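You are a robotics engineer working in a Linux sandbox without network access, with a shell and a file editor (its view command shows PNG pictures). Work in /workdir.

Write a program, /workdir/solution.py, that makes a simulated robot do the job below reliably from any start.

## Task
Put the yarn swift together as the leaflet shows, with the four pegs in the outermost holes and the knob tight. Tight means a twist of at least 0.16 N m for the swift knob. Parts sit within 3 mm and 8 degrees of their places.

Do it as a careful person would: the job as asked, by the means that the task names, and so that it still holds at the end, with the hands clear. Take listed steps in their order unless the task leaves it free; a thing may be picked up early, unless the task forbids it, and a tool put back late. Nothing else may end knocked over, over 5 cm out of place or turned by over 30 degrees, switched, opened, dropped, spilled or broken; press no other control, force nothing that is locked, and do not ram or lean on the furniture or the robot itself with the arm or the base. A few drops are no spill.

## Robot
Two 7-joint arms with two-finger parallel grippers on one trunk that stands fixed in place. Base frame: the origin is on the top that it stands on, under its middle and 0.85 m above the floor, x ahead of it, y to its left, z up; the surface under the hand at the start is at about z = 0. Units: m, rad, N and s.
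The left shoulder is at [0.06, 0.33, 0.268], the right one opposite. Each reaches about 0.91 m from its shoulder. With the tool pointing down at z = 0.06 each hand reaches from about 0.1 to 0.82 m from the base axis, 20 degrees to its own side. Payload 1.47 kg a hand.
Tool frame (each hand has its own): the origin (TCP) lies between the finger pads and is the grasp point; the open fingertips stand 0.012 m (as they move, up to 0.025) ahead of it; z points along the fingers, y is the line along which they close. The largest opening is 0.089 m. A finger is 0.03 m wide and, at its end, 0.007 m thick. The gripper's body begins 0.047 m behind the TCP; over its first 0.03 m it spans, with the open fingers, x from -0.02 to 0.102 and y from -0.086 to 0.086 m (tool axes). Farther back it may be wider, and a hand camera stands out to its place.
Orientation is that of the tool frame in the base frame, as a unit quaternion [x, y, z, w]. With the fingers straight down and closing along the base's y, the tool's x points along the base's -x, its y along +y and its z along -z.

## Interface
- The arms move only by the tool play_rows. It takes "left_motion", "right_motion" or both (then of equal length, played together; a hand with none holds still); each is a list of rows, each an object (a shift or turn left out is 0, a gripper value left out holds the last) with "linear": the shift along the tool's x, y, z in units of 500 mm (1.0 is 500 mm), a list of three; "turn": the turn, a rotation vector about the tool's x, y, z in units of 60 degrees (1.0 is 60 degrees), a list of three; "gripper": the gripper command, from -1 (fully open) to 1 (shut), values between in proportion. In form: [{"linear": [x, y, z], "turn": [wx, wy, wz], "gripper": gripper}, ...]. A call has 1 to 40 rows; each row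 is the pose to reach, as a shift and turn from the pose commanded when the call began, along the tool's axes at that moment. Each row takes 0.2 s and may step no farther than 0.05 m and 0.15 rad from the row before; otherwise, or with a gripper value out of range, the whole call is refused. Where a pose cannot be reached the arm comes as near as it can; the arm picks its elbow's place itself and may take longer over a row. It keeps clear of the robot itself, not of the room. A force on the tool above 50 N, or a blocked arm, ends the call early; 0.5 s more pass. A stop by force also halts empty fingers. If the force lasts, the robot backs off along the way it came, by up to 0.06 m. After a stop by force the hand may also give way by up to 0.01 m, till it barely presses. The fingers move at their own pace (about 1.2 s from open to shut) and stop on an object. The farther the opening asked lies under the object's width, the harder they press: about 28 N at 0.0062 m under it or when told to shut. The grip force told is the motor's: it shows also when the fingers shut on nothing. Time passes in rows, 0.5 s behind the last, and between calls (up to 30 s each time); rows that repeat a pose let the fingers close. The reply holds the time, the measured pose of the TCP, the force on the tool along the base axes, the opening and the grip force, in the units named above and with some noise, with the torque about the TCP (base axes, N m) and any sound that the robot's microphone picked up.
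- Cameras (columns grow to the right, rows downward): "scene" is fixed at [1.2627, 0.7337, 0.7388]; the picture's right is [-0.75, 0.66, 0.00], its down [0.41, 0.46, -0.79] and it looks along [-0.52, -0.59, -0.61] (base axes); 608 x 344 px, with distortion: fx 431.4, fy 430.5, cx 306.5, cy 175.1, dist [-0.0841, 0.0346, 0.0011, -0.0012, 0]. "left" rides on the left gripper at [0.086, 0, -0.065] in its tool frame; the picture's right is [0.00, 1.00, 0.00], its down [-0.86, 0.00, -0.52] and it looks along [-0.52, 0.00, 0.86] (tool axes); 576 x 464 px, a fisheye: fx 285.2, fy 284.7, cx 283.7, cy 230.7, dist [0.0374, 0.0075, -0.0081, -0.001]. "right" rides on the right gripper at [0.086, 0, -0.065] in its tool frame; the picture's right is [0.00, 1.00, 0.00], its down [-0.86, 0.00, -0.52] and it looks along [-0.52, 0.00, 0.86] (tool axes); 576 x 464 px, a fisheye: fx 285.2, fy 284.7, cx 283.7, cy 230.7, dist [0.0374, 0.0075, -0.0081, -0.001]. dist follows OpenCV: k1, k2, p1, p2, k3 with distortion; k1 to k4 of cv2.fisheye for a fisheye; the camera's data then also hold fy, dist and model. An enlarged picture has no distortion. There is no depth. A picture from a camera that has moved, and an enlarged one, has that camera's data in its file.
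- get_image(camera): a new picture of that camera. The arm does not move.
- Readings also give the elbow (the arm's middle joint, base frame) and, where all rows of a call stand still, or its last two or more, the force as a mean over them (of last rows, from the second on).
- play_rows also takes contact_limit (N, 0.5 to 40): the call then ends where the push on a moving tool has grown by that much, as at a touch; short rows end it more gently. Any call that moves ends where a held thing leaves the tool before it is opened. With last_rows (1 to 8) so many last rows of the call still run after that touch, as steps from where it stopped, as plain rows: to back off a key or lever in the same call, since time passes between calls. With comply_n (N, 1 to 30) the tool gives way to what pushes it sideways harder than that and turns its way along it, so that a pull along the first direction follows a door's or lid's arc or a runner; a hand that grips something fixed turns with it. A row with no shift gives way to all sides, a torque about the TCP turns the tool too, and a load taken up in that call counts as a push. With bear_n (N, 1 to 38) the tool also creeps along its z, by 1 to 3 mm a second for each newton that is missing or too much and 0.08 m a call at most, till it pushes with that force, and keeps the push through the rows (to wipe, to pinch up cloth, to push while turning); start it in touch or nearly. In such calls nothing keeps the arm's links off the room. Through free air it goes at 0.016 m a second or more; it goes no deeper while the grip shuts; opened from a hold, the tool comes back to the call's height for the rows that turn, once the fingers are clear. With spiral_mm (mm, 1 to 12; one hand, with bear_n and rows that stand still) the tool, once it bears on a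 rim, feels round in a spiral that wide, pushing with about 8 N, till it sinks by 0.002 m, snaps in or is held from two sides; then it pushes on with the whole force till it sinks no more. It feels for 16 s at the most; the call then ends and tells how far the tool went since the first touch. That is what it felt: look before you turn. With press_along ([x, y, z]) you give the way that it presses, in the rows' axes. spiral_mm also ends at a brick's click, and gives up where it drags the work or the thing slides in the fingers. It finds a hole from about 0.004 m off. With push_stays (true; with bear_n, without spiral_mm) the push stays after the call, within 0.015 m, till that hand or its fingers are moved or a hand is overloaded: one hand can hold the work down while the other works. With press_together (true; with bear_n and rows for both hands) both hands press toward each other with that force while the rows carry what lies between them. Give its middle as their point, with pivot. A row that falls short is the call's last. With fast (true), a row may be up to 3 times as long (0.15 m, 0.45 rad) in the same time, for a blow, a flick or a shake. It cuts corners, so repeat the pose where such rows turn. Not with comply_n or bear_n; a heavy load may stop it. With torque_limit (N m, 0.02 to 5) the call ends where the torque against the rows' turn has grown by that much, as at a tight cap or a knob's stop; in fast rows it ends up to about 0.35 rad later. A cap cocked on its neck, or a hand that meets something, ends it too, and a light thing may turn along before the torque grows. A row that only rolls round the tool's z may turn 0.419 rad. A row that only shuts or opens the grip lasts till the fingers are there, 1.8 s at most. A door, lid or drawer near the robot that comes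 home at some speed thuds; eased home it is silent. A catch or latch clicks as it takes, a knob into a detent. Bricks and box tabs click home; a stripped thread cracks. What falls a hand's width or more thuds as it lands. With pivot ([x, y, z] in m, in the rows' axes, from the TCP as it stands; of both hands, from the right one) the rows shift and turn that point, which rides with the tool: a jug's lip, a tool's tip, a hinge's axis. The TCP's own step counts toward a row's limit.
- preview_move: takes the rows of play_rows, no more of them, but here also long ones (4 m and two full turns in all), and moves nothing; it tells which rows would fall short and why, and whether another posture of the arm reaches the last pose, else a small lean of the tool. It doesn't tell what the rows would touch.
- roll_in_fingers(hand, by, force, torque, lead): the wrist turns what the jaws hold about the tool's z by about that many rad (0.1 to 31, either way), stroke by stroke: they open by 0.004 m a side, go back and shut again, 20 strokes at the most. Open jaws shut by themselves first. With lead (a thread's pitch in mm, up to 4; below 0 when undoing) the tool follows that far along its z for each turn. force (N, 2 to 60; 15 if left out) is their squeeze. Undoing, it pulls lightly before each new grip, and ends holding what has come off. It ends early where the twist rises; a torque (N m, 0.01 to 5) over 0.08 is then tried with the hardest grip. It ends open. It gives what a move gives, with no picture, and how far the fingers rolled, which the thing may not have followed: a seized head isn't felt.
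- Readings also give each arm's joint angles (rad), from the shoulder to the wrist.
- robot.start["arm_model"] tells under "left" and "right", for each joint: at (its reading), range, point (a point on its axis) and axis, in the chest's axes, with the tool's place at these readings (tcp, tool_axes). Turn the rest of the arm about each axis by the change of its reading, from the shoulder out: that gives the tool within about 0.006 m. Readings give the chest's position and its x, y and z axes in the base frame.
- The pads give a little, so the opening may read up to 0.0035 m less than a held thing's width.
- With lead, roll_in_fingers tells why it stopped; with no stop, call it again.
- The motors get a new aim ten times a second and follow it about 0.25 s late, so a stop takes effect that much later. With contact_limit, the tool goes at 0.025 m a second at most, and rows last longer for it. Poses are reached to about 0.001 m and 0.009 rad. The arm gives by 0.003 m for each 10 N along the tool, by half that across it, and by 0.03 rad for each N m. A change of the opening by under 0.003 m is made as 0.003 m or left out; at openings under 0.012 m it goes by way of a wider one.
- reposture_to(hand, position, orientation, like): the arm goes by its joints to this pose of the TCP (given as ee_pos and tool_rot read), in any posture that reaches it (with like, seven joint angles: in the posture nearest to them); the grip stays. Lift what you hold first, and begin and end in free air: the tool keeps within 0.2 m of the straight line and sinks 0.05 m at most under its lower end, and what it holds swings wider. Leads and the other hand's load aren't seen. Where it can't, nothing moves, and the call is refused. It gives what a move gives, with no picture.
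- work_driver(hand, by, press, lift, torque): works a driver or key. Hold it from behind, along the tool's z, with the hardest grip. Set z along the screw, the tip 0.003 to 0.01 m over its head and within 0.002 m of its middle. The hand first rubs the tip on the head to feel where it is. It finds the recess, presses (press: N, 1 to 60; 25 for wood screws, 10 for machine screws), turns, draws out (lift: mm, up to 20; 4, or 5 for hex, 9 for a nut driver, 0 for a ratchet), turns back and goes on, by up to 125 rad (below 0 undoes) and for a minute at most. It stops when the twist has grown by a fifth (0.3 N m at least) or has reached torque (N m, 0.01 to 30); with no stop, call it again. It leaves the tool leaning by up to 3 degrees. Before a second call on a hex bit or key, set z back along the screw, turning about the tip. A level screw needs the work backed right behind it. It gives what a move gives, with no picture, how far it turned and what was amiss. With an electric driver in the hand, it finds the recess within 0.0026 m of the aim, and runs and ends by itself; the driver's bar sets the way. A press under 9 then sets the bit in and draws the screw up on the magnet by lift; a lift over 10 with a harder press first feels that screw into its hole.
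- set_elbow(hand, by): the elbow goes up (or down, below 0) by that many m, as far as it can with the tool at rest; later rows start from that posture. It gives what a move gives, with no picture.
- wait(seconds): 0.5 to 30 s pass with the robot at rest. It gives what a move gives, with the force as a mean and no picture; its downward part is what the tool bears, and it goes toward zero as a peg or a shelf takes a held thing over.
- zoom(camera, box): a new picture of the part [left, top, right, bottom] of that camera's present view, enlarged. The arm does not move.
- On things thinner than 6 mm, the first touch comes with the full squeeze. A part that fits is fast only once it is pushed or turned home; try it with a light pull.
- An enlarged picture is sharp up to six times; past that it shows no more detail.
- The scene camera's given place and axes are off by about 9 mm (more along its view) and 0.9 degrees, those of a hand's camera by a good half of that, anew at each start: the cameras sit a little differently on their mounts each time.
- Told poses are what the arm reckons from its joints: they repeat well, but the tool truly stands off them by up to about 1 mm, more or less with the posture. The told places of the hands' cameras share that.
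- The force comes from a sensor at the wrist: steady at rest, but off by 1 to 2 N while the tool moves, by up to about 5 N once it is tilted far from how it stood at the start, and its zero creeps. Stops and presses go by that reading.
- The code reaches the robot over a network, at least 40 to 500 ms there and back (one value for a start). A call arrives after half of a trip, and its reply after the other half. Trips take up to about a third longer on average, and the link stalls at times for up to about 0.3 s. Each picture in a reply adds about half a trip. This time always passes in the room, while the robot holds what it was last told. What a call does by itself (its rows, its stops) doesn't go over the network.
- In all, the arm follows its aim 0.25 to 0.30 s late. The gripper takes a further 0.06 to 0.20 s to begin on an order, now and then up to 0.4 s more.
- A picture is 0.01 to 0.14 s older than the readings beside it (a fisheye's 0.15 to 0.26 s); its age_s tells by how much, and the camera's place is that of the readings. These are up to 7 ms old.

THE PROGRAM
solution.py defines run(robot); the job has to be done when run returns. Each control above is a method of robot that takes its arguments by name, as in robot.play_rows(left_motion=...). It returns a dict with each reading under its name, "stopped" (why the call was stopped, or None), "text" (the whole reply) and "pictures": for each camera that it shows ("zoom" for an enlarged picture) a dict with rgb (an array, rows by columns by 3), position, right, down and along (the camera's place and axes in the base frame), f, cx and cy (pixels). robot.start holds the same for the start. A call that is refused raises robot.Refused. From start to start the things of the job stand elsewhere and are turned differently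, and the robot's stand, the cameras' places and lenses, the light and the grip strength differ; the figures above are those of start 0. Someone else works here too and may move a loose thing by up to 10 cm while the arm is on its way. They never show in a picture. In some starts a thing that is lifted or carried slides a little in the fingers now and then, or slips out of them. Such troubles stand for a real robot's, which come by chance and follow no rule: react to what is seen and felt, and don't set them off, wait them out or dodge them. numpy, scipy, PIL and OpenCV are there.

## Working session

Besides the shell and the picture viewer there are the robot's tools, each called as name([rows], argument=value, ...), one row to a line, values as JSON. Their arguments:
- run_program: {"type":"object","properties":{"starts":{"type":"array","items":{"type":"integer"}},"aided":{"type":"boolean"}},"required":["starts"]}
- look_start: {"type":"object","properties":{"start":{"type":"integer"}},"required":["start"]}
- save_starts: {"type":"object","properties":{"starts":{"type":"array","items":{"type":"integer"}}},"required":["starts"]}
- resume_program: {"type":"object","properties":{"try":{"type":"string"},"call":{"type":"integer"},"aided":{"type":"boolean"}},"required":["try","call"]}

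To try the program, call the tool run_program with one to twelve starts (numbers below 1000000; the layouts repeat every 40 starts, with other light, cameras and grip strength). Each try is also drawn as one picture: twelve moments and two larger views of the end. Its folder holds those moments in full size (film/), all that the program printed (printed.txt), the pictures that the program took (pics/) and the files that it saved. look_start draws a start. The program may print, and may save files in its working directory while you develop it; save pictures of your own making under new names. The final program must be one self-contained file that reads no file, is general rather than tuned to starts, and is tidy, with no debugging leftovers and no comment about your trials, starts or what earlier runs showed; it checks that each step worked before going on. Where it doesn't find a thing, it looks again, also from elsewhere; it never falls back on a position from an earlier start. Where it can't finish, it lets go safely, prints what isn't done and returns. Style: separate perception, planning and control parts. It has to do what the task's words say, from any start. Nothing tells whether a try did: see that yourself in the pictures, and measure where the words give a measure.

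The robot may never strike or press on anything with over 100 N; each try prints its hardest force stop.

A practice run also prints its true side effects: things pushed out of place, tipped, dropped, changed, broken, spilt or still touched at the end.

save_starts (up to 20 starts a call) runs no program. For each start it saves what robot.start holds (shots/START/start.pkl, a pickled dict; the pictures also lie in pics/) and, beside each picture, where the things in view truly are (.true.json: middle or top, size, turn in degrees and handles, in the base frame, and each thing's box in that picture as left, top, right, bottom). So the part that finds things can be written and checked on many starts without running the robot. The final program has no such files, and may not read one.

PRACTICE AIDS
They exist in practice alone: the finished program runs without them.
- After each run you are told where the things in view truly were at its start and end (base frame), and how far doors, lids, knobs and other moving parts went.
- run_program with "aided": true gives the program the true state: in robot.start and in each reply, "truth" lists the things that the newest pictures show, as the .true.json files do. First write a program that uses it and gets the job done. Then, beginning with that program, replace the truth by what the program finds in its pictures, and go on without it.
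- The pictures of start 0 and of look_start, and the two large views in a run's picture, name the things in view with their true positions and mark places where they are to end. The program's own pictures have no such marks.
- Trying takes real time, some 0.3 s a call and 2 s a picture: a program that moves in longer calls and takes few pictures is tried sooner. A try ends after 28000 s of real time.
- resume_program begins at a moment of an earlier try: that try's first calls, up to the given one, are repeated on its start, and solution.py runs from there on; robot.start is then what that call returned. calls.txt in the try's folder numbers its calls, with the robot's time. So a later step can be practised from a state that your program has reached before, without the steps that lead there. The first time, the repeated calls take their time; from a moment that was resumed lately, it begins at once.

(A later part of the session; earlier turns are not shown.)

```bash
cd /workdir && sed -n 331,640p src/e_plan.py
```

```text
    def grasps(self, thing, side, now, ways=None, without=()):
        """Tool poses that take the thing, with their costs and postures; a row for each way to hold it."""
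        kind, solids = thing.kind, self.scene.solids([thing, *without])
        ways = holds(kind) if ways is None else ways
        frames = turns_about(kind, thing.pose)
        tools = (frames[None] @ inverse(ways)[:, None]).reshape(-1, 4, 4)
        spheres = hand_spheres(approach_opening(kind), kind.width)
        tools = self.clear_of_ground(thing, tools)
        contact = pad_contact(kind, inverse(tools) @ thing.pose)
        cost = np.where(contact > 0.0025, 0.008 / (contact + 1e-6), np.inf) + 1.5 * angle_between(axis(tools, 2), -Z)
        live = np.isfinite(cost) & (axis(tools, 2)[:, 2] < -0.3)
        cost[~live] = np.inf
        if live.any():
            eyes = origin(backed_off(tools[live], HOVER) @ pose(EYE))
            cost[live] += self.crowding(self.grasp_paths(tools[live]), spheres, solids)
            cost[live] += 3 * blocked_sight(solids, eyes, origin(thing.pose)) ** 2
        cost, postures = self.rate(side, tools, cost, [backed_off(tools, HOVER), shifted(tools, LIFT * Z)], now)
        return [x.reshape(len(ways), len(frames), *x.shape[1:]) for x in (tools, cost, postures)]

    def best_grasps(self, thing, joints, bias, count):
        """The easiest few grasps of the thing by either hand: their tool poses and costs."""
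        rated = {side: self.grasps(thing, side, joints[side]) for side in SIDES}
        tools = np.concatenate([rated[side][0].reshape(-1, 4, 4) for side in SIDES])
        cost = np.concatenate([rated[side][1].ravel() + bias[side] for side in SIDES])
        best = np.argsort(cost)[:min(count, np.isfinite(cost).sum())]
        return tools[best], cost[best]

    def placings(self, thing, seat, side, now, ways):
        """Tool poses that set the held thing on its seat, with their costs and postures; a row for each hold."""
        kind = thing.kind
        frames = turns_about(kind, shifted(seat.pose, seat.short * Z))
        tools = (frames[None] @ inverse(ways)[:, None]).reshape(-1, 4, 4)
        lean = angle_between(axis(tools, 2), -Z)
        above = shifted(tools, (seat.depth + 0.02) * Z)
        paths = np.stack([tools, shifted(tools, seat.depth / 2 * Z), above, backed_off(tools, RETREAT / 2),
                          backed_off(tools, RETREAT)], 1)
        cost = self.crowding(paths, hand_spheres(release_opening(kind)), self.scene.solids([thing])) + 1.5 * lean
        cost, postures = self.rate(side, tools, cost, [above, backed_off(tools, RETREAT)], now)
        return [x.reshape(len(ways), len(frames), *x.shape[1:]) for x in (tools, cost, postures)]

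    def pick(self, thing, seat, joints, bias):
        """The best grasp of the thing from which the same hand can bring it to its seat; None if there is none."""
        best = None
        for side in sorted(bias, key=bias.get):
            if best is not None and best.cost < bias[side] + 3:
                break
            tools, cost, postures = self.grasps(thing, side, joints[side])
            usable = np.isfinite(cost).any(1)
            if usable.any():
                onward = self.placings(thing, seat, side, joints[side], holds(thing.kind)[usable])[1]
                cost[usable] += onward.min(1)[:, None] + bias[side]
                best = min(filter(None, [best, cheapest(side, tools, cost, postures)]), key=lambda r: r.cost, default=None)
        return best

    def screwing_grasp(self, knob, joints, bias):
        """An upright grasp of the knob that leaves the wrist room to turn."""
        options = []
        for side in SIDES:
            tools, cost, postures = self.grasps(Thing(KNOB, pose(origin(knob.pose))), side, joints[side], holds(KNOB)[:1], [knob])
            options.append(cheapest(side, tools, cost + bias[side] + 0.3 * np.abs(postures[..., 6]), postures))
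        return min(filter(None, options), key=lambda reach: reach.cost, default=None)

    def turning_grasp(self, angle, joints, bias):
        """A tool pose astride an arm of the cross, from which the hand can lead it round by the angle."""
        arms, options = [part for part in self.scene.cross() if part.kind in ARMS], []
        for arm, end, side in itertools.product(arms, (0.11, -0.11), SIDES):
            pieces = turned_about(arm.pose @ pose(end * X), origin(arm.pose), [0, angle / 2, angle])
            (tools, cost, postures), *later = (self.grasps(Thing(arm.kind, T), side, joints[side], None, arms) for T in pieces)
            cost = cost + bias[side] + sum(np.where(np.abs(q - postures).max(-1) < 1.2, c, np.inf) for _, c, q in later)
            options.append(cheapest(side, tools, cost, postures))
        return min(filter(None, options), key=lambda reach: reach.cost, default=None)

    def put(self, thing, seat, side, now, hold):
        return cheapest(side, *self.placings(thing, seat, side, now, hold[None]))

    def viewpoint(self, target, distance, side, now, mount, avoid=(), subject=None):
        """The best tool pose for looking down on the target, from another side than the places to avoid."""
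        yaw, tilt, across, up = np.radians(lattice(np.arange(0, 360, 30), [0, 15, 30], [-22, 0, 22], [0, 22])).T
        R = spin(Z, yaw) @ spin(Y, tilt) @ DOWN
        sight = rotate(R @ axes(mount), unit(np.stack([np.tan(across), -np.tan(up), np.ones_like(up)], -1)))
        eyes = target - distance * sight
        tools = pose(eyes - R @ origin(mount), R)
        solids, spheres = self.scene.solids(), hand_spheres(FULL_OPENING)
        room = gaps(solids + self.scene.ground(), place(tools, spheres[:, :3]), spheres[:, 3]).min(0)
        cost = np.where(room > 0.025, 6 * angle_between(sight, -Z) ** 2, np.inf)
        if subject:
            cost += 8 * blocked_sight(self.scene.solids([subject, *self.scene.of(FOOT)]), eyes, target)
        for eye in avoid:
            cost += 8 * shortfall(angle_between(eyes - target, eye - target), 0.6)
        return cheapest(side, tools, *self.rate(side, tools, cost, [tools], now))

    def raised(self, side, tool, posture, height):
        """The tool brought up to the height, and in toward the shoulder as far as its reach needs; with its posture."""
        if tool[2, 3] >= height:
            return tool, posture
        inward = unit(level(self.arms[side].shoulder - origin(tool)))
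        tools = shifted(tool, (height - tool[2, 3]) * Z + np.array([0, 0.015, 0.03, 0.06, 0.1, 0.15])[:, None] * inward)
        postures, change = self.postures(side, tools, posture)
        best = np.argmin(change + 0.25 * np.arange(len(tools)))
        return (tools[best], postures[best]) if change[best] < 1.2 else (tool, posture)

    def path_cost(self, side, postures, spheres, solids, wanted, tools=None):
        """The risk of going through these postures; with tools, the hand follows those poses exactly."""
        centres, radii = self.arms[side].spheres(postures, spheres)
        if tools is not None:
            centres[:, -len(spheres):] = place(tools, spheres[:, :3])
        moving = len(self.arms[side].carrier) - 5
        room = gaps(solids + self.scene.ground(), centres[:, moving:], radii[moving:]).min(0)
        room = room - min(room[0], room[-1], 0) * (tools is not None)
        body = self.body_gap(side, centres, radii)
        return (10 * shortfall(room.min(), wanted) + 100 * (room.min() < -0.001) + 10 * shortfall(body.min(), 0.02)
                + 3 * self.exposure(side, centres, radii, 0.32).mean())

    def route(self, tool, posture, goal, spheres, without=()):
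        """The safest way from the tool pose and posture to the goal."""
        side, solids, found = goal.side, self.scene.solids(without), []
        if length(origin(goal.tool) - origin(tool)) < 0.15 and np.abs(goal.posture - posture).max() < 0.6:
            way = np.linspace(posture, goal.posture, 12)
            found.append(Route(self.path_cost(side, way, spheres, solids, 0.008, between(tool, goal.tool, 12)) - 1, way))
        for height in (0.0, 0.17, 0.21, 0.25, 0.3, 0.36):
            up, up_posture = self.raised(side, tool, posture, height)
            over, over_posture = self.raised(side, goal.tool, goal.posture, height)
            legs = [np.linspace(a, b, count) for a, b, count in
                    ((posture, up_posture, 8), (up_posture, over_posture, 30), (over_posture, goal.posture, 8))]
            cost = (self.path_cost(side, legs[1], spheres, solids, 0.03) + 5 * height
                    + 0.3 * self.path_cost(side, legs[0], spheres, solids, 0.003, between(tool, up, 8))
                    + 0.3 * self.path_cost(side, legs[2], spheres, solids, 0.003, between(over, goal.tool, 8)))
            found.append(Route(cost, np.concatenate(legs), up, Reach(side, over, over_posture, cost)))
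        return min(found, key=lambda route: route.cost)

    def sidestep(self, side, tool, posture, spheres, without):
        """A level step out from under whatever keeps the hand's load from rising; None if there is none."""
        solids = self.scene.solids(without)
        tools = shifted(tool, np.concatenate([ring(radius, 0.0, 12) for radius in (0.03, 0.06, 0.09, 0.13)]))
        paths = np.array([np.concatenate([between(tool, T, 6), between(T, shifted(T, 0.1 * Z), 8)]) for T in tools])
        room = gaps(solids, place(paths, spheres[:, :3]), spheres[:, 3]).min(0)
        cost = 10 * shortfall(room[:, 1:].min(1), 0.015) + 10 * length(origin(tools) - origin(tool))
        postures, change = self.postures(side, tools, posture)
        return cheapest(side, tools, np.where((room[:, 1:].min(1) > 0) & (change < 1), cost, np.inf), postures)

    def lookout(self, reach, thing, seat, lens, spheres, avoid):
        """A place over the seat, near the reach and away from those to avoid, from which the camera sees the seat.

        The lens is a view in the tool frame that has the gripper and its load masked.
        """
        steps = mm(0, 12, -12, 25, -25, 50, -50, 75, -75)
        offsets = lattice(steps, steps, seat.depth + mm(14, 35)) @ spin(Z, bearing(axis(reach.tool, 1))).T
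        ways = shifted(reach.tool, offsets[:, None] - np.linspace(0, 1, 4)[:, None] * level(offsets)[:, None])
        tools = ways[:, 0]
        room = gaps(self.scene.solids([thing]), place(ways, spheres[:, :3]), spheres[:, 3]).min((0, 2))
        shown = lens.sees(place(inverse(tools), seat.landmarks())).mean(1)
        postures, change = self.postures(reach.side, tools, reach.posture)
        cost = 6 * shortfall(room, 0.01) + 8 * shortfall(shown, 0.8) + change + 25 * length(offsets)
        for place_before in avoid:
            cost += 4 * shortfall(length(origin(tools) - place_before), 0.04)
        return cheapest(reach.side, tools, np.where((change < 1.2) & (room > 0), cost, np.inf), postures)

    def arm_gap(self, side, postures, spheres, other_postures):
        """For each posture of the other arm, how near this arm comes to its outer links in any of its postures."""
        other = self.arms[SIDES[side == 'left']]
        centres, radii = self.arms[side].spheres(postures[::3], spheres)
        others, other_radii = other.spheres(other_postures, COARSE_HAND)
        outer = np.sum(other.carrier == 1) - 1
        return sphere_gap(centres.reshape(-1, 3), np.tile(radii, len(centres)), others[:, outer:], other_radii[outer:])

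    def parking(self, side, now, other_postures, other_spheres):
        """A high posture before the arm's own shoulder, turned outward as far as the other arm's work needs."""
        arm = self.arms[side]
        out, yaw = np.radians(lattice(np.arange(0, 101, 20), np.arange(0, 360, 45))).T
        tools = pose(level(arm.shoulder) + 0.33 * heading(arm.outward * out) + 0.37 * Z, spin(Z, yaw) @ DOWN)
        cost, postures = self.rate(side, tools, 1.5 * out, [tools], now)
        room = self.arm_gap(SIDES[side == 'left'], other_postures, other_spheres, postures)
        return cheapest(side, tools, cost + 20 * shortfall(room, 0.12), postures)


def cheapest(side, tools, cost, postures):
    best = np.unravel_index(np.argmin(cost), cost.shape)
    return Reach(side, tools[best], postures[best], cost[best]) if np.isfinite(cost[best]) else None


# ======================================================================================
# Planning: the places of the parts
# ======================================================================================

def spindle_seat(foot, kind, underside, **more):
    """The seat of a part that goes over the spindle till its underside is that high above the foot's sole."""
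    return Seat(foot, (underside + kind.height / 2) * Z, SPINDLE_TOP - underside, **more)


def lower_arm_seat(foot, angle):
    return spindle_seat(foot, LOWER_ARM, CROSS_BOTTOM, angle=angle)


def upper_arm_seat(foot, lower):
    """The fingers meet the lower arm when the notches are half way into each other; from there it sinks by itself."""
    return spindle_seat(foot, UPPER_ARM, CROSS_BOTTOM, short=ARM_HEIGHT / 2 + 0.0005, across=lower)


def knob_seat(foot):
    return spindle_seat(foot, KNOB, SPINDLE_TOP - KNOB_SEAT, short=-0.003, slack=0.0065, shallow=True)


def peg_seats(arms):
    height = ARM_HEIGHT / 2 + PEG_LENGTH / 2 - TENON
    return [Seat(arm, end * HOLES[-1] * X + height * Z, TENON, slack=0.007) for arm in arms for end in (1, -1)]


def round_about(tool, rings):
    """Tool poses on level rings round this one; each ring is a radius and a count."""
    across = spin(Z, bearing(axis(tool, 1)) + np.pi / 2)
    return [shifted(tool, across @ spot) for radius, count in rings for spot in ring(radius, 0.0, count)]


def turned_about(tool, point, angles):
    """The tool pose, turned by each of the angles about the upright through the point."""
    return [pose(point, spin(Z, angle)) @ shifted(tool, -point) for angle in angles]


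def laid_cross(foot, angle):
    lower = Thing(LOWER_ARM, lower_arm_seat(foot, angle).pose)
    return [lower, Thing(UPPER_ARM, upper_arm_seat(foot, lower).pose)]


def cross_angle(planner, foot, arms, later, joints, bias):
    """The bearing for the lower arm that leaves the most room for the arms, their holes and the parts taken later."""
    angles = np.radians(np.arange(0, 180, 7.5))
    crosses = [laid_cross(foot, angle) for angle in angles]
    others = planner.scene.solids([foot, *arms]) + planner.trunk
    spheres = np.array([np.concatenate([part_spheres(arm.kind, arm.pose) for arm in cross]) for cross in crosses])
    total = 60 * shortfall(gaps(others, spheres[..., :3], spheres[..., 3]).min(0), 0.035) ** 2
    column = Solid(arms[1].pose, arms[1].solids()[0].half + Z)         # the upper arm has to come up past the lower one
    lower = spheres[:, :spheres.shape[1] // 2]
    total += 100 * shortfall(gaps([column], lower[..., :3], lower[..., 3]).min(0), 0.025) ** 2
    for thing in [arms[1], *later]:
        tools, cost = planner.best_grasps(thing, joints, bias, 40)
        paths, hand = planner.grasp_paths(tools), hand_spheres(approach_opening(thing.kind))
        for i, cross in enumerate(crosses if len(cost) else ()):
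            solids = [solid for arm in cross if arm.kind is not thing.kind for solid in arm.solids()]
            hindrance = np.min(cost + planner.crowding(paths, hand, solids)) - cost.min()
            total[i] += min(hindrance, 6 if thing.kind in (WASHER, KNOB) else 30)
    bare = planner.supposing(thing for thing in planner.scene.things if thing not in arms)

    def strain(i):
        steps = [(LOWER_ARM, lower_arm_seat(foot, angles[i])), (UPPER_ARM, upper_arm_seat(foot, crosses[i][0]))]
        steps += [(PEG, seat) for seat in peg_seats(crosses[i])]
        return sum(min(40, *(bare.placings(Thing(kind, seat.pose), seat, side, joints[side], holds(kind)[:7:3])[1].min() + bias[side]
                             for side in SIDES)) for kind, seat in steps)

    return angles[min(np.argsort(total)[:6], key=lambda i: total[i] + 0.5 * strain(i))]


def free_spots(scene, thing, count):
    """Points on the board, near the thing, that have room round them; the best first."""
    spots = scene.spots(0.02, -0.025)
    low, high = (gaps(scene.solids([thing]), spots[:, None] + height * Z, 0.0).min(0) for height in (0.012, 0.07))
    cost = 20 * shortfall(low, 0.06) ** 2 + 20 * shortfall(high, 0.14) ** 2 + 3 * length(spots - origin(thing.pose))
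    cost, best = np.where(low > 0.022, cost, np.inf), []
    while len(best) < count and np.isfinite(cost.min()):
        best.append(spots[cost.argmin()])
        cost[length(spots - best[-1]) < 0.1] = np.inf
    return best


def spare_seat(planner, thing, seat, joints, bias, to_come=()):
    """A free place on the board where the thing can be set down on its way to its seat; None if there is none.

    A knob that lies on its head is laid on its side there if it can be. The place keeps away from things to come.
    """
    others = [other for other in planner.scene.things if other is not thing]
    rests, options = [(thing.kind.height / 2, 0.0, 0.0)], []
    if thing.kind is KNOB and axis(thing.pose, 2)[2] < -0.5:
        rests = [(KNOB_HEIGHT / 2, np.pi, 0.0)] + [(0.018, -1.7, angle) for angle in np.arange(8) * np.pi / 4]
    for spot in free_spots(planner.supposing([*others, *to_come]).scene, thing, 3):
        for height, tilt, angle in rests:
            spare = Seat(Thing(HOLE, pose(spot)), height * Z, 0.0, 0.0005, angle, tilt=tilt)
            moved, there = Thing(thing.kind, spare.pose), planner.pick(thing, spare, joints, bias)
            if there:
                onward = planner.supposing([moved, *others]).pick(moved, seat, joints, bias)
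                options.append((there.cost + (onward.cost if onward else 100), spare))
    return min(options, key=lambda option: option[0])[1] if options else None


def freeing_turn(planner, thing, seat, joints, bias):
    """The least turn of the cross that lets a hand get at the thing; None if there is none."""
    cross, (foot,) = planner.scene.cross(), planner.scene.of(FOOT)
    others = [other for other in planner.scene.things if other not in cross]
    solids = planner.scene.solids([*planner.scene.fitted, foot]) + planner.trunk
    for angle in np.radians([12, -12, 22, -22, 32, -32, 45, -45]) if cross else ():
        sweep = [turned_about(part.pose, origin(foot.pose), np.linspace(0, angle, 9)) for part in cross]
        spheres = np.concatenate([part_spheres(part.kind, T) for part, poses in zip(cross, sweep) for T in poses[1:]])
        turned = planner.supposing(others + [Thing(part.kind, poses[-1]) for part, poses in zip(cross, sweep)])
        if gaps(solids, spheres[:, :3], spheres[:, 3]).min() < 0.012:
            continue
        if len(turned.best_grasps(thing, joints, bias, 1)[1]) if thing.kind is KNOB else turned.pick(thing, seat, joints, bias):
            return angle
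    return None
```

```bash
cd /workdir && cat src/f_control.py
```

```text
# ======================================================================================
# Control: one hand
# ======================================================================================

class Trouble(Exception):
    """A step did not go as planned; the job looks again and tries anew."""


class Slipped(Exception):
    """The part has left the fingers."""


class Impossible(Exception):
    """The job cannot be finished."""


class Link:
    """The robot, with its newest readings."""

    def __init__(self, robot):
        self.robot, self.readings = robot, robot.start

    def call(self, name, **arguments):
        reply = getattr(self.robot, name)(**arguments)
        if 'left_ee_pos' in reply:
            self.readings = reply
        return reply


class Hand:
    def __init__(self, link, side):
        self.link, self.side = link, side
        self.lens = View(link.robot.start['pictures'][side])
        self.mount = inverse(self.tool) @ self.lens.pose
        self.calibrated = False
        self.thing, self.hold = None, None  # what the fingers hold, and its pose in the tool frame
        self.source = None                  # that thing's pose before, how far it was lifted, and in which posture

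    def reading(self, name):
        return np.array(self.link.readings[f'{self.side}_{name}'], float)

    @property
    def tool(self):
        return pose(self.reading('ee_pos'), Rotation.from_quat(self.reading('tool_rot')).as_matrix())

    @property
    def joints(self):
        return self.reading('joint angles')

    @property
    def opening(self):
        return float(np.clip(self.reading('width'), 0, FULL_OPENING))

    def spheres(self):
        """Spheres that cover the hand and its load, in the tool frame."""
        load = [part_spheres(self.thing.kind, self.hold)] if self.thing else []
        return np.concatenate([hand_spheres(self.opening), *load])

    def near(self, thing):
        """The corners of the thing that lie near the fingers."""
        return thing.hull()[length(thing.hull() - origin(self.tool)) < 0.125]

    def act(self, name, **arguments):
        """Makes a call that moves this hand and tells why it was stopped, if it was."""
        try:
            reply = self.link.call(name, **arguments)
        except self.link.robot.Refused as refusal:
            raise Trouble(f'{name} was refused: {refusal}') from None
        if self.thing:
            self.thing.pose = self.tool @ self.hold
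            if self.opening < self.thing.kind.width - 0.007 or 'left the tool' in (reply['stopped'] or ''):
                self.thing = None
                raise Slipped('the part slipped out of the fingers')
        return reply['stopped']

    def play(self, targets, **options):
        """Goes through these tool poses, a row for each."""
        rows = [{'linear': (origin(T) / 0.5).tolist(), 'turn': (rotation_vector(T) / np.radians(60)).tolist()}
                for T in inverse(self.tool) @ np.array(targets)]
        return self.act('play_rows', **{f'{self.side}_motion': rows}, **options)

    def slide(self, target, step=0.03, **options):
        """Goes straight to the tool pose, by at most that step in each row."""
        change = inverse(self.tool) @ target
        count = np.clip(np.ceil(max(length(origin(change)) / step, length(rotation_vector(change)) / 0.11)), 1, 40)
        return self.play(between(self.tool, target, int(count) + 1)[1:], **options)

    def move(self, target, step=0.03):
        """Slides through free air."""
        stopped = self.slide(target, step)
        if not stopped and length(origin(self.tool) - origin(target)) > 0.003:
            stopped = self.slide(target, step)
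        if stopped or length(origin(self.tool) - origin(target)) > 0.006:
            raise Trouble(f'the hand did not get there: {stopped}')

    def swing(self, target, posture):
        """Goes by the joints to the tool pose, in that posture."""
        stopped = self.act('reposture_to', hand=self.side, position=origin(target).tolist(), like=posture.tolist(),
                           orientation=Rotation.from_matrix(axes(target)).as_quat().tolist())
        if stopped:
            raise Trouble(f'the arm did not get there: {stopped}')

    def line_up(self, target, point=np.zeros(3), tolerance=0.0003):
        """Brings a point of the tool frame to its place in the target pose.

        The joints stick a little, but alike on like moves; so each try comes down from above and makes up for the last miss.
        """
        self.move(target)
        for _ in range(4):
            miss = origin(target @ pose(point)) - origin(self.tool @ pose(point))
            if length(level(miss)) < tolerance:
                break
            self.play([shifted(self.tool, miss + height * Z) for height in (0.004, 0.008, 0.008, 0.004, 0.0)])

    def grip(self, opening):
        command = float(np.clip(1 - 2 * opening / FULL_OPENING, -1, 1))
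        self.act('play_rows', **{f'{self.side}_motion': [{'gripper': command}]})

    def release(self):
        kind, self.thing = self.thing.kind, None
        self.grip(release_opening(kind))

    def draw_back(self):
        self.move(backed_off(self.tool, RETREAT), 0.01)
        self.rest()

    def roll(self, angle, torque):
        """Turns the knob between the fingers along its thread, and tells why that stopped."""
        lead = float(np.copysign(THREAD_LEAD, angle))
        return self.act('roll_in_fingers', hand=self.side, by=angle, force=15, torque=torque, lead=lead)

    def rest(self):
        """Lets the arm settle and tells the force on the tool."""
        self.act('wait', seconds=0.5)
        return self.reading('contact_force')

    def view(self, points=None):
        """A picture from where the hand stands, with the fingers still in it; enlarged round the points if there are any."""
        if points is None:
            picture = self.link.call('get_image', camera=self.side)['pictures'][self.side]
            return View(picture, self.tool @ self.mount)
        self.lens.pose = self.tool @ self.mount
        size = np.array(self.lens.clear.shape[::-1])
        pixels = np.clip(self.lens.project(points), 0, size)
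        half = np.clip(np.ptp(pixels, axis=0).max() / 2 + 12, 48, 180)
        centre = np.clip((pixels.min(0) + pixels.max(0)) / 2, half, size - half)
        box = [int(value) for value in (*(centre - half), *(centre + half))]
        picture = self.link.call('zoom', camera=self.side, box=box)['pictures']['zoom']
        return View(picture, self.tool @ self.mount)

    def look(self, points=None):
        """A view with the gripper masked."""
        return self.view(points).hide([place(self.tool, hull) for hull in gripper_hulls(self.opening)])

    def field_of_view(self):
        """A view in the tool frame, masked where the gripper and its load hide the room."""
        view = copy.deepcopy(self.lens)
        view.pose = self.mount
        return view.hide(gripper_hulls(self.opening) + [Thing(self.thing.kind, self.hold).hull()])

    def calibrate(self):
        """Finds how the camera sits on its mount, by the open fingers."""
        fingers = np.split(place(self.tool, OPEN_FINGERS.edges[:, 0]), 2)
        mount = find_mount([self.view(points) for points in fingers], self.tool)
        if mount is not None:
            self.mount, self.calibrated = mount, True


# ======================================================================================
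# Control: getting about and looking
# ======================================================================================

class Crew:
    """Both hands at the table: takes them from place to place and keeps the scene up to date by their cameras."""

    def __init__(self, robot):
        self.link = Link(robot)
        self.hands = {side: Hand(self.link, side) for side in SIDES}
        self.scene = Scene(pose(BOARD_SIZE[2] * Z))
        self.planner = Planner(robot.start, self.scene)
        self.working = None

    def joints(self):
        return {side: hand.joints for side, hand in self.hands.items()}

    def holder(self, thing):
        return next((hand for hand in self.hands.values() if hand.thing is thing), None)

    def bias(self):
        """The cost of using each hand; changing hands takes time."""
        return {side: 3.0 * (self.working not in (None, side)) for side in SIDES}

    def travel(self, reach, busy=True):
        """Takes a hand to a tool pose; if it is busy with the job, the other arm first gets out of its way."""
        if reach is None:
            raise Trouble('there is no way to get there')
        hand, other = self.hands[reach.side], self.hands[SIDES[reach.side == 'left']]
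        spheres = hand.spheres()
        route = self.planner.route(hand.tool, hand.joints, reach, spheres, [hand.thing])
        if route.cost > 25 and hand.thing:
            step = self.planner.sidestep(hand.side, hand.tool, hand.joints, spheres, [hand.thing])
            if step:
                hand.move(step.tool, 0.01)
                route = self.planner.route(hand.tool, hand.joints, reach, spheres, [hand.thing])
        if busy:
            self.working = hand.side
            if self.planner.arm_gap(hand.side, route.postures, spheres, other.joints[None])[0] < 0.09:
                self.travel(self.planner.parking(other.side, other.joints, route.postures, spheres), False)
        try:
            if route.over:
                if length(origin(route.rise) - origin(hand.tool)) > 0.002:
                    hand.move(route.rise)
                hand.swing(route.over.tool, route.over.posture)
            if not route.over or route.over.tool is not reach.tool:
                hand.move(reach.tool)
        except Trouble:
            self.planner.shunned[hand.side].append(reach.posture)
            raise
        return hand

    def go_and_see(self, target, distance, avoid=(), subject=None, sides=SIDES):
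        """Takes the handiest camera to that distance over the target, and returns its hand."""
        options = [self.planner.viewpoint(target, distance, hand.side, hand.joints, hand.mount, avoid, subject)
                   for hand in self.hands.values() if hand.side in sides and not hand.thing]
        bias = self.bias()
        hand = self.travel(min(filter(None, options), key=lambda reach: reach.cost + bias[reach.side], default=None))
        if hand.opening < FULL_OPENING - 0.002:
            hand.grip(FULL_OPENING)
        hand.rest()
        if not hand.calibrated:
            hand.calibrate()
        return hand

    def watch(self, hand, thing, points=None):
        """An enlarged view of the thing, or of these points of it, with all masked that may hide it."""
        return self.scene.mask(hand.look(thing.hull() if points is None else points), thing)

    def measure(self, hand, thing, spread, points=None):
        """Fits a thing that has moved by about the spread, in its own axes, and keeps the pose if it is good."""
        view = self.watch(hand, thing, points)
        found = fit([view], shape_at(thing.kind, thing.pose), thing.pose, spread, axes(thing.pose))
        if found.good:
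            thing.pose = found.pose
        return found

    def measure_hold(self, hand):
        thing = hand.thing
        found = fit_held(thing.kind, hand.look(hand.near(thing)), thing.pose)
        if found.good:
            thing.pose, hand.hold = found.pose, inverse(hand.tool) @ found.pose

    def measure_cross(self, hand, arm):
        """Finds how an arm on the spindle has turned, and with it the rest of the cross; False if it is not seen."""
        cross = self.scene.cross()
        found = fit_turned(self.scene.mask(hand.look(), arm, [thing for thing in cross if thing.kind in ARMS]), arm)
        if found.support > FAIR_SUPPORT:
            change = found.pose @ inverse(arm.pose)
            for thing in cross:
                thing.pose = change @ thing.pose
        return found.support > FAIR_SUPPORT

    def check_swift(self):
        """Looks anew from above at where the foot stands, and at how the cross has turned on it."""
        foot, = self.scene.of(FOOT)
        before = origin(foot.pose)
        hand = self.go_and_see(before, 0.34)
        if self.measure(hand, foot, [0.003, 0.003, 0.0007, 0, 0, 0]).support < FAIR_SUPPORT:
            hand = self.search(foot)
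        for thing in self.scene.fitted:
            thing.pose = shifted(thing.pose, level(origin(foot.pose) - before))
        if self.scene.cross():
            self.measure_cross(hand, self.scene.cross()[0])

    def spot(self, hand, overview, kind, rough):
        """Yields the things of this kind that the scene does not have yet: guessed in the overview, proved enlarged."""
        for guess in rough:
            thing = Thing(kind, guess)
            if self.scene.is_taken(thing):
                continue
            around = origin(guess) + (thing.hull() - origin(guess)) * (1.8 if kind in (WASHER, KNOB) else 1.15)
            view = self.scene.mask(copy.deepcopy(overview) if kind in ARMS else hand.look(around), thing)
            found = settle_pose(kind, view, guess, 0.008 if kind is PEG else 0.005)
            thing.pose = found.pose
            if found.support > SURE_SUPPORT and shows(view, thing) and not self.scene.is_taken(thing):
                yield thing

    def find_the_board(self):
        """Sets the board's rough pose from the first pictures, or else from looks round the table."""
        views = [View(self.link.robot.start['pictures']['scene'])] + [hand.look() for hand in self.hands.values()]
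        for angle in np.radians([0, -40, 40, -75, 75]):
            board = find_board(views)
            if board is not None:
                self.scene.board = board
                return
            with contextlib.suppress(Trouble):
                views.append(self.go_and_see(0.5 * heading(angle), 0.5).look())
        raise Impossible('the board with the kit was not found')

    def stations(self, near):
        """Points over the board and then round it to look down on, those near the given point first."""
        over, around = (place(self.scene.board, lattice(along, across, [0.0]))
                        for along, across in (([0.0, -0.2, 0.2], [0.0]), ([0.0, -0.33, 0.33], [-0.17, 0.17])))
        return [point for group in (over, around) for point in group[np.argsort(length(group - near))]]

    def tour(self, stations, distance):
        """Yields a hand and its view from over each station that one can reach."""
        eyes = []
        for station in stations:
            try:
                hand = self.go_and_see(station, distance, eyes)
            except Trouble:
                continue
            eyes.append(origin(hand.tool @ hand.mount))
            yield hand, hand.look()

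    def survey(self):
        """Finds the whole kit."""
        self.find_the_board()
        scene, notches = self.scene, {}
        wanted = {FOOT: 1, PEG: 4, LOWER_ARM: 2, WASHER: 2, KNOB: 1}
        scene.racks = [unseen_room(scene.board)]
        for hand, overview in self.tour(self.stations(origin(scene.board)), 0.34):
            if not scene.things:
                scene.board = fit_board(overview, scene.board)
            for kind in wanted:
                scene.racks = racks_under(scene.of(PEG), scene.board)
                rough = guesses(kind, [overview], scene) if wanted[kind] else []
                for thing in itertools.islice(self.spot(hand, overview, kind, rough), wanted[kind]):
                    if kind in ARMS:
                        notches[thing] = notch_evidence([hand.look(place(thing.pose, ring(0.03, 0.0)))], thing.pose)
                    scene.things.append(thing)
                    wanted[kind] -= 1
            if not any(wanted.values()):
                min(notches, key=notches.get).kind = UPPER_ARM
                return
            scene.racks = [unseen_room(scene.board)]
        raise Impossible('not found: ' + ', '.join(kind.name for kind in wanted if wanted[kind]))

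    def search(self, thing):
        """Finds a thing that is not where it was, from over its last place first; returns the hand that sees it."""
        last = level(origin(thing.pose))
        self.scene.things.remove(thing)
        for hand, overview in self.tour([last, *self.stations(last)], 0.32):
            rough = guesses(thing.kind, [overview], self.scene)
            if thing.kind is PEG:
                rough += lying_peg_guesses([overview], self.scene)
            for found in self.spot(hand, overview, thing.kind, rough):
                thing.pose = found.pose
                self.scene.things.append(thing)
                return hand
        raise Impossible(f'the {thing.kind.name} was lost')
```

```bash
cd /workdir && cat src/g_job.py; cat dev/hook.py
```

```text
# ======================================================================================
# Control: taking, fitting and tightening
# ======================================================================================

TIGHT = 0.25                # N m; well over the 0.16 that is asked for
ATTEMPTS = 8


class Fitter:
    """The single steps of the job, each with its checks."""

    def __init__(self, crew):
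        self.crew, self.scene, self.planner = crew, crew.scene, crew.planner

    def pick(self, thing, seat):
        return self.planner.pick(thing, seat, self.crew.joints(), self.crew.bias())

    def hover(self, thing, choose):
        """Takes an open hand to just short of the grasp that choose() gives; returns it and the grasp as seen there."""
        kind, searched = thing.kind, False
        for _ in range(5):
            reach = choose()
            if reach is None:
                raise Trouble(f'no hand can get at the {kind.name}')
            if not self.crew.hands[reach.side].calibrated:
                self.crew.go_and_see(origin(thing.pose), 0.3, sides=[reach.side])
            hand = self.crew.travel(Reach(reach.side, backed_off(reach.tool, HOVER), reach.posture))
            hand.grip(approach_opening(kind))
            hand.rest()
            before, found = thing.pose, settle_pose(kind, self.crew.watch(hand, thing), thing.pose, 0.003)
            if found.good:
                thing.pose = found.pose
            elif not searched or found.support < 0.3 and not found.hidden:
                self.crew.search(thing)
                searched = True
                continue
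            grasp = following(reach.tool, kind, before, thing.pose)
            change = inverse(reach.tool) @ grasp
            if length(origin(change)) < 0.005 and length(rotation_vector(change)) < 0.08:
                return hand, self.planner.clear_of_ground(thing, grasp[None])[0]
        raise Trouble(f'the {kind.name} was not seen well enough to take it')

    def approach(self, thing, choose):
        """Brings open fingers round the thing and returns that hand."""
        kind, doubted = thing.kind, np.full(3, np.inf)
        for _ in range(3):
            hand, grasp = self.hover(thing, choose)
            hand.line_up(backed_off(grasp, 0.055 if kind is PEG else 0.035), tolerance=0.0006)
            hand.slide(grasp, 0.002, contact_limit=6)
            if length(origin(hand.tool) - origin(grasp)) > 0.003:
                self.planner.shunned[hand.side].append(hand.joints)
            else:
                spread = [0.001, 0.001, 0.0003 if kind is PEG else 0.001, 0.01, 0.01, min(kind.turn_doubt, 0.05)]
                found = self.crew.measure(hand, thing, spread, hand.near(thing))
                if found.good or found.hidden or length(origin(thing.pose) - doubted) < 0.002:
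                    return hand
                doubted = origin(thing.pose)
            hand.move(backed_off(grasp, HOVER))
        raise Trouble(f'the fingers did not get round the {kind.name}')

    def take(self, thing, seat):
        """Picks the thing up so that it can be brought to its seat, and returns the hand that holds it."""
        hand = self.approach(thing, lambda: self.pick(thing, seat))
        hand.grip(0.0)
        if abs(hand.opening - thing.kind.width) > 0.003:
            hand.grip(approach_opening(thing.kind))
            hand.move(backed_off(hand.tool, HOVER))
            raise Trouble(f'the fingers did not close on the {thing.kind.name}')
        lift = LIFT + self.scene.threaded(thing)
        hand.thing, hand.hold = thing, pinched(inverse(hand.tool) @ thing.pose)
        hand.source = hand.tool @ hand.hold, lift, hand.joints
        hand.move(shifted(hand.tool, lift * Z), 0.01)
        hand.rest()
        self.crew.measure_hold(hand)
        return hand

    def turn_cross(self, angle):
        """Leads the cross round on the spindle between loose fingers."""
        self.crew.check_swift()
        reach = self.planner.turning_grasp(angle, self.crew.joints(), self.crew.bias())
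        hand = self.crew.travel(reach and Reach(reach.side, backed_off(reach.tool, HOVER), reach.posture))
        hand.grip(approach_opening(LOWER_ARM) + 0.008)
        if not hand.slide(reach.tool, 0.002, contact_limit=4):
            hand.grip(release_opening(LOWER_ARM))
            arc = turned_about(hand.tool, origin(self.scene.of(FOOT)[0].pose), np.linspace(0, angle, 31)[1:])
            hand.play(arc, contact_limit=6)
            for part in self.scene.cross():
                part.pose = hand.tool @ inverse(reach.tool) @ part.pose
        hand.draw_back()
        self.crew.check_swift()

    def fetch(self, thing, seat):
        """Takes the thing; where no one grasp brings it to its seat, it is first laid elsewhere or uncovered."""
        for _ in range(3):
            if self.pick(thing, seat):
                break
            problem = self.planner, thing, seat, self.crew.joints(), self.crew.bias()
            if spare := thing.kind in (WASHER, KNOB) and spare_seat(*problem):
                self.put(self.take(thing, spare), spare)
                self.crew.search(thing)
            elif angle := freeing_turn(*problem):
                self.turn_cross(angle)
            else:
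                break
        return self.take(thing, seat)

    def sight(self, hand, seat, places):
        """Measures the hold and the seat from a new place over it; returns the tool pose that seats the part, or None."""
        thing, kind = hand.thing, hand.thing.kind
        reach = self.planner.put(thing, seat, hand.side, hand.joints, hand.hold)
        if reach is None:
            raise Trouble(f'the {kind.name} cannot be brought to its place as it is held')
        self.crew.travel(self.planner.lookout(reach, thing, seat, hand.field_of_view(), hand.spheres(), places))
        places.append(origin(hand.tool))
        hand.rest()
        self.crew.measure_hold(hand)
        return seating_tool(kind, seat, hand.hold, hand.tool) if self.measure_seat(hand, seat) else None

    def measure_seat(self, hand, seat):
        """Brings the place of the seat up to date; False if it is not there."""
        crew, base = self.crew, seat.base
        if base.kind is FOOT:
            found = crew.measure(hand, base, [0.002, 0.002, 0.001, 0, 0, 0])
            there = found.support > FAIR_SUPPORT or found.hidden
            return there and (not seat.across or crew.measure_cross(hand, seat.across))
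        if base.kind in ARMS:
            if not crew.measure_cross(hand, base):
                return False
            end = corners([0.13, -0.025, 0.01], [0.21, 0.025, 0.01]) * [np.sign(seat.offset[0]), 1, 1]
            crew.measure(hand, base, [0.001, 0.001, 0.001, 0.002, 0.005, 0.005], place(base.pose, end))
        return True

    def lower(self, hand, height, limit):
        """Goes down till the tool is at that height or bears on something, and tells how far short it is."""
        step, before = limit / 6000, np.inf
        while height + 0.001 < hand.tool[2, 3] < before - 0.0007:
            before = hand.tool[2, 3]
            hand.slide(shifted(hand.tool, -min(before - height, 40 * step) * Z), step, contact_limit=limit)
        return hand.tool[2, 3] - height

    def is_held_sideways(self, hand):
        """Whether a small step to either side meets resistance, as it does with the spindle in the held part."""
        middle, ends = hand.tool, []
        for way in (1, -1):
            if not hand.slide(shifted(middle, way * 0.003 * axis(middle, 1)), 0.0003, contact_limit=3):
                return False
            ends.append(origin(hand.tool))
        hand.slide(pose(np.mean(ends, axis=0), axes(middle)))
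        return True

    def feel_in(self, hand, seat, tries, clear):
        """Lowers the held part from that far over each of the tool poses in turn; True once it can be let go."""
        kind = hand.thing.kind
        tip = origin(hand.hold @ pose(-kind.height / 2 * Z))
        for trial in tries:
            hand.line_up(shifted(trial, (clear + 0.004) * Z), tip)
            hand.rest()
            short = self.lower(hand, trial[2, 3] + seat.short, 3.0 if kind is PEG else 7.0)
            if short < seat.slack and (not seat.shallow or self.is_held_sideways(hand)):
                return True
            if short + seat.short < clear - 0.009:      # on the spindle, but caught on the way down
                wiggles = round_about(trial, [(0.0008, 6)])
                if seat.across:
                    wiggles += turned_about(trial, origin(seat.pose), [0.02, -0.02, 0.045, -0.045])
                hand.move(shifted(hand.tool, 0.004 * Z), 0.005)
                if self.feel_in(hand, seat, wiggles, short + seat.short):
                    return True
            hand.move(at_height(hand.tool, trial[2, 3] + clear + 0.004), 0.005)
        return False

    def put(self, hand, seat):
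        """Sets the held part on its seat, trying ever farther round it; then lets go and draws back."""
        thing, places = hand.thing, []
        for rings in ([(0.0016, 2)], [(0.0016, 6)], [(0.0016, 6), (0.003, 10)]):
            seated = self.sight(hand, seat, places)
            if seated is None:
                continue
            hand.move(at_height(seated, hand.tool[2, 3]))
            if self.feel_in(hand, seat, [seated, *round_about(seated, rings)], seat.depth):
                hand.release()
                thing.pose = pose(origin(seat.pose), axes(seated @ hand.hold))
                hand.draw_back()
                return
            hand.move(shifted(hand.tool, 0.006 * Z))
        raise Trouble(f'the {thing.kind.name} did not go in')

    def put_back(self, hand):
        """Sets the held part down where it was taken, or else on what lies under it."""
        source, lift, posture = hand.source
        tool = source @ inverse(hand.hold)
        with contextlib.suppress(Trouble):
            self.crew.travel(Reach(hand.side, shifted(tool, lift * Z), posture))
            hand.line_up(shifted(tool, lift * Z))
        self.lower(hand, tool[2, 3], 5.0)
        hand.release()
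        hand.draw_back()

    def find_on_seat(self, hand, thing, seat):
        """Looks for the thing on and over its seat, and keeps its pose if it is there."""
        hull = thing.hull()
        found = fit_seated(self.crew.watch(hand, thing, np.concatenate([hull, hull + seat.depth * Z])), thing, seat.depth)
        if found.good:
            thing.pose = found.pose
        return found.good

    def take_stock(self, thing, seat):
        """Finds a loose thing anew after a step has failed."""
        if length(level(origin(thing.pose) - origin(seat.pose))) < 0.02:
            thing.pose = seat.pose
            if self.find_on_seat(self.crew.go_and_see(origin(thing.pose), 0.2, subject=thing), thing, seat):
                return
        self.crew.search(thing)

    def install(self, thing, seat):
        """Brings the thing to its seat, starting over where a step fails."""
        for attempt in range(ATTEMPTS):
            try:
                hand = self.crew.holder(thing)
                if hand and attempt % 2 == 0:
                    self.put_back(hand)
                    self.crew.check_swift()
                elif attempt and not hand:
                    self.take_stock(thing, seat)
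                    if seat.bears(thing):
                        return
                hand = self.crew.holder(thing) or self.fetch(thing, seat)
                self.put(hand, seat)
                if self.find_on_seat(hand, thing, seat) and seat.bears(thing):
                    thing.pose = at_height(thing.pose, seat.pose[2, 3])
                    return
            except (Trouble, Slipped) as trouble:
                print(f'Trying again: {trouble}.')
        raise Impossible(f'the {thing.kind.name} could not be put in its place')

    def screw_down(self, knob):
        """Turns the knob till the twist is reached; True if it then sits on the washer, else it is eased off again."""
        foot, = self.scene.of(FOOT)
        home = foot.pose[2, 3] + CROSS_BOTTOM + ARM_HEIGHT + WASHER_HEIGHT + KNOB_HEIGHT / 2
        hand = self.approach(knob, lambda: self.planner.screwing_grasp(knob, self.crew.joints(), self.crew.bias()))
        hold, tight = inverse(hand.tool) @ knob.pose, False
        for _ in range(6):
            tight = 'torque asked' in (hand.roll(31, TIGHT) or '')
            hand.rest()
            knob.pose = pose(origin(hand.tool @ hold))
            self.crew.measure(hand, knob, [0.0015, 0.0015, 0.0015, 0, 0, 0.2])
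            if tight:
                break
            hand.move(pose(origin(knob.pose), spin(Z, bearing(axis(hand.tool, 1)) - np.pi / 2)) @ inverse(holds(KNOB)[0]))
        down = knob.pose[2, 3] < home + 0.004
        if tight and not down:
            hand.roll(-7, 2 * TIGHT)
            hand.grip(approach_opening(KNOB))
        hand.draw_back()
        return tight and down

    def tighten(self, knob):
        for _ in range(3):
            try:
                if self.screw_down(knob):
                    return
            except Trouble as trouble:
                print(f'Trying again: {trouble}.')
        raise Impossible('the knob did not get tight')


# ======================================================================================
# The job
# ======================================================================================

class Job:
    def __init__(self, robot):
        self.crew = Crew(robot)
        self.fitter = Fitter(self.crew)
        self.scene, self.planner = self.crew.scene, self.crew.planner
        self.left_to_do = ['lower washer', 'lower arm', 'upper arm', 'upper washer', 'knob'] + 4 * ['peg']

    def step(self, thing, seat):
        self.fitter.install(thing, seat)
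        self.scene.fitted.append(thing)
        if thing.kind is KNOB:
            self.fitter.tighten(thing)
        self.left_to_do.pop(0)

    def clear_the_way(self, cross, steps):
        """Moves those things to a free place that the cross would cover; each step is a thing and its seat."""
        for thing, seat in steps:
            ahead = self.planner.supposing([other for other in self.scene.things if other.kind not in ARMS] + cross)
            joints, bias = self.crew.joints(), self.crew.bias()
            then, now = (p.best_grasps(thing, joints, bias, 1)[1].min(initial=np.inf) for p in (ahead, self.planner))
            spare = then > now + 6 and spare_seat(self.planner, thing, seat, joints, bias, cross)
            if spare:
                self.fitter.install(thing, spare)

    def fit_pegs(self, arms):
        """Fills the far holes first, so that no peg stands in the arm's way to the next one."""
        shoulder = self.planner.arms[self.crew.working].shoulder
        pegs, seats = (sorted(group, key=lambda item: -length(origin(item.pose) - shoulder))
                       for group in (self.scene.of(PEG), peg_seats(arms)))
        while pegs:
            doable = ((peg, seat) for seat in seats for peg in pegs if self.fitter.pick(peg, seat))
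            peg, seat = next(doable, (pegs[0], seats[0]))
            self.step(peg, seat)
            pegs.remove(peg)
            seats.remove(seat)

    def do(self):
        crew, scene = self.crew, self.scene
        for hand in crew.hands.values():
            hand.calibrate()
        crew.survey()
        (foot,), (knob,), (lower,), (upper,) = (scene.of(kind) for kind in (FOOT, KNOB, *ARMS))
        first, second = sorted(scene.of(WASHER), key=lambda washer: length(origin(washer.pose) - origin(foot.pose)))
        self.step(first, spindle_seat(foot, WASHER, HUB_TOP))
        later = [second, knob, *scene.of(PEG)]
        angle = cross_angle(self.planner, foot, [lower, upper], later, crew.joints(), crew.bias())
        on_top = [(second, spindle_seat(foot, WASHER, CROSS_BOTTOM + ARM_HEIGHT)), (knob, knob_seat(foot))]
        self.clear_the_way(laid_cross(foot, angle), on_top)
        self.step(lower, lower_arm_seat(foot, angle))
        self.step(upper, upper_arm_seat(foot, lower))
        for thing, seat in on_top:
            self.step(thing, seat)
        with contextlib.suppress(Trouble):
            crew.check_swift()
        self.fit_pegs([lower, upper])

    def withdraw(self):
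        """Leaves the hands empty and clear of the work."""
        for hand in self.crew.hands.values():
            with contextlib.suppress(Trouble, Slipped):
                if hand.thing:
                    self.fitter.put_back(hand)
            with contextlib.suppress(Trouble, Slipped):
                if hand.tool[2, 3] < 0.24:
                    hand.slide(self.planner.raised(hand.side, hand.tool, hand.joints, 0.26)[0])


def run(robot):
    job = Job(robot)
    try:
        job.do()
    except (Impossible, Trouble) as reason:
        print(f'Stopped, since {reason}. Not done: {", ".join(job.left_to_do)}.')
    job.withdraw()
import pickle, time as _time, traceback, functools
np.set_printoptions(precision=2, suppress=True, linewidth=220)
_LOG = open('log.txt', 'w'); _S = dict(t=0, pic=0, truth=None, depth=0, rec=[], fits=[], t0=_time.time())
def log(*a): print('%5.0f' % _S['t'] + ' ' * (1 + _S['depth']), *a, file=_LOG, flush=True)
def _d(T): return '(%.1f %.1f %.1f)' % tuple(origin(T) * 1000) + ' yaw %.1f tilt %.1f' % (np.degrees(bearing(axis(T, 0))), np.degrees(angle_between(axis(T, 2), Z)))
def _t(T): return '(%.0f %.0f %.0f)' % tuple(origin(T) * 1000) + ' yaw %.0f lean %.0f' % (np.degrees(bearing(axis(T, 1))) - 90, np.degrees(np.arcsin(axis(T, 0)[2])))
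_call = Link.call
def call(self, name, **a):
    _t0 = _time.time()
    try: r = _call(self, name, **a)
    except Exception as e: log('REFUSED', name, e); raise
    _S['t'] = r.get('time', _S['t']); _u = _S.setdefault('use', {}).setdefault(name, [0, 0]); _u[0] += 1; _u[1] += _time.time() - _t0
    if r.get('truth'): _S['truth'] = r['truth']
    if r.get('pictures'): _S['pic'] += 1
    if name in ('play_rows', 'reposture_to', 'roll_in_fingers'):
        h = a.get('hand') or [k for k in a if k.endswith('_motion')][0][:-7]
        extra = ' | '.join(x for x in r['text'].split('\n') if not x.startswith(('left', 'right', 'time', 'chest', 'hardest', 'stops so', 'stopped')))
        if r['stopped'] or extra or 'contact_limit' in a or name != 'play_rows':
            dq = ' dq %.2f' % np.abs(np.array(a['like']) - r[h + '_joint angles']).max() if 'like' in a else ''
            log(' .', name[:4], h[0], r[h + '_ee_pos'], 'F', r[h + '_contact_force'], 'w', r[h + '_width'], dq, (r['stopped'] or '')[:60], extra[:200])
    return r
Link.call = call
_view = Hand.view
def view(self, points=None):
    v = _view(self, points); v.index = _S['pic']; v.tool = self.tool; v.opening = self.opening; return v
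Hand.view = view
_NAMES = {id(k.shape): k.name for k in (FOOT, WASHER, KNOB, PEG, *ARMS)}; _NAMES.update({id(STANDING_PEG): 'speg', id(FELT): 'felt', id(OPEN_FINGERS): 'fingers'})
_TRUE = {'foot': 'swift foot', 'washer': 'nylon washer', 'knob': 'swift knob', 'peg': 'swift peg', 'speg': 'swift peg', LOWER_ARM.name: 'swift arm', UPPER_ARM.name: 'swift arm'}
def _err(name, T):
    t = _S['truth']; t = t['things'] if isinstance(t, dict) else t or []
    c = [np.array(x['centre']) - (0.049 * Z if name == 'foot' else 0) for x in t if x['name'] == _TRUE.get(name)]
    return 'err %s' % (min((origin(T) - p for p in c), key=length) * 1000).round(1) if c else ''
_fit = fit
def fit(views, shape, guess, spread, along=AXES, search=True):
    r = _fit(views, shape, guess, spread, along, search); name = _NAMES.get(id(shape), 'other')
    if name != 'other':
        log(' f%d p%s' % (len(_S['fits']), getattr(views[0], 'index', '?')), name[-10:], 'sup %.2f' % r.support + ' HIDDEN' * r.hidden, _d(r.pose), 'd', ((origin(r.pose) - origin(guess)) * 1000).round(1), _err(name, r.pose))
        _S['fits'].append(dict(name=name, guess=guess, spread=spread, along=along, pose=r.pose, support=r.support, views=[
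            dict(index=getattr(v, 'index', 0), pose=v.pose, focal=v.focal, centre=v.centre, model=v.model, dist=v.dist, tool=getattr(v, 'tool', None), opening=getattr(v, 'opening', None),
                 clear=cv2.imencode('.png', v.clear.astype('u1'))[1]) for v in views]))
    return r
def _wrap(cls, name, before=None, after=None):
    f = getattr(cls, name)
    @functools.wraps(f)
    def g(self, *a, **k):
        if before: log(name, before(self, *a, **k))
        _S['depth'] += 1
        try: r = f(self, *a, **k)
        except Exception as e: _S['depth'] -= 1; log(name, '!!', type(e).__name__, e); raise
        _S['depth'] -= 1
        if after: log(name, '->', after(self, r, *a, **k))
        return r
    setattr(cls, name, g)
_R = lambda r: r and '%s %s cost %.1f q %s' % (r.side[0], _t(r.tool), r.cost, r.posture)
_wrap(Fitter, 'install', lambda s, t, seat: '=== %s %s' % (t.kind.name, _d(t.pose)))
_wrap(Fitter, 'tighten', lambda s, t: '===')
_wrap(Crew, 'search', lambda s, t: t.kind.name, lambda s, r, t: _d(t.pose))
_wrap(Fitter, 'pick', None, lambda s, r, *a: _R(r))
_wrap(Planner, 'put', None, lambda s, r, *a: _R(r))
_wrap(Planner, 'parking', None, lambda s, r, *a: _R(r))
_wrap(Planner, 'route', None, lambda s, r, tool, q, goal, *a: 'cost %.1f %s to %s' % (r.cost, 'z %.2f/%.2f' % (r.rise[2, 3], r.over.tool[2, 3]) if r.over else 'straight', _t(goal.tool)))
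_wrap(Crew, 'measure_hold', None, lambda s, r, h: 'hold %s pitch %.1f' % (origin(h.hold) * 1000, np.degrees(np.arcsin(axis(h.hold, 2)[0]))))
_wrap(Hand, 'line_up', None, lambda s, r, target, point=np.zeros(3), **k: (origin(s.tool @ pose(point)) - origin(target @ pose(point))) * 1000)
_wrap(Fitter, 'lower', None, lambda s, r, *a: 'short %.1f' % (r * 1000))
_wrap(Fitter, 'find_on_seat', None, lambda s, r, h, t, seat: '%s %s %s' % (r, seat.bears(t), (origin(t.pose) - origin(seat.pose)) * 1000))
_wrap(Fitter, 'put_back', lambda s, h: '')
_wrap(Crew, 'check_swift', lambda s: '')
_wrap(Crew, 'survey', None, lambda s, r: '; '.join(t.kind.name[-6:] + _d(t.pose) for t in s.scene.things))
_wrap(Planner, 'sidestep', None, lambda s, r, *a: _R(r))
_wrap(Fitter, 'is_held_sideways', None, lambda s, r, h: r); _wrap(Fitter, 'turn_cross', lambda s, a: a); _wrap(Planner, 'lookout', None, lambda s, r, reach, *a: r and (origin(r.tool) - origin(reach.tool)) * 1000)
_wrap(Fitter, 'hover'); _wrap(Fitter, 'take'); _wrap(Fitter, 'put')
_run = run
def run(robot):
    try: _run(robot)
    except Exception: log(traceback.format_exc()); print(traceback.format_exc()[-600:])
    finally:
        pickle.dump(_S['fits'], open('fits.pkl', 'wb')); log('END real %.0f s, %d pictures' % (_time.time() - _S['t0'], _S['pic']), {k: (v[0], round(v[1])) for k, v in _S['use'].items()}, 'cpu %.0f' % _time.process_time())
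```

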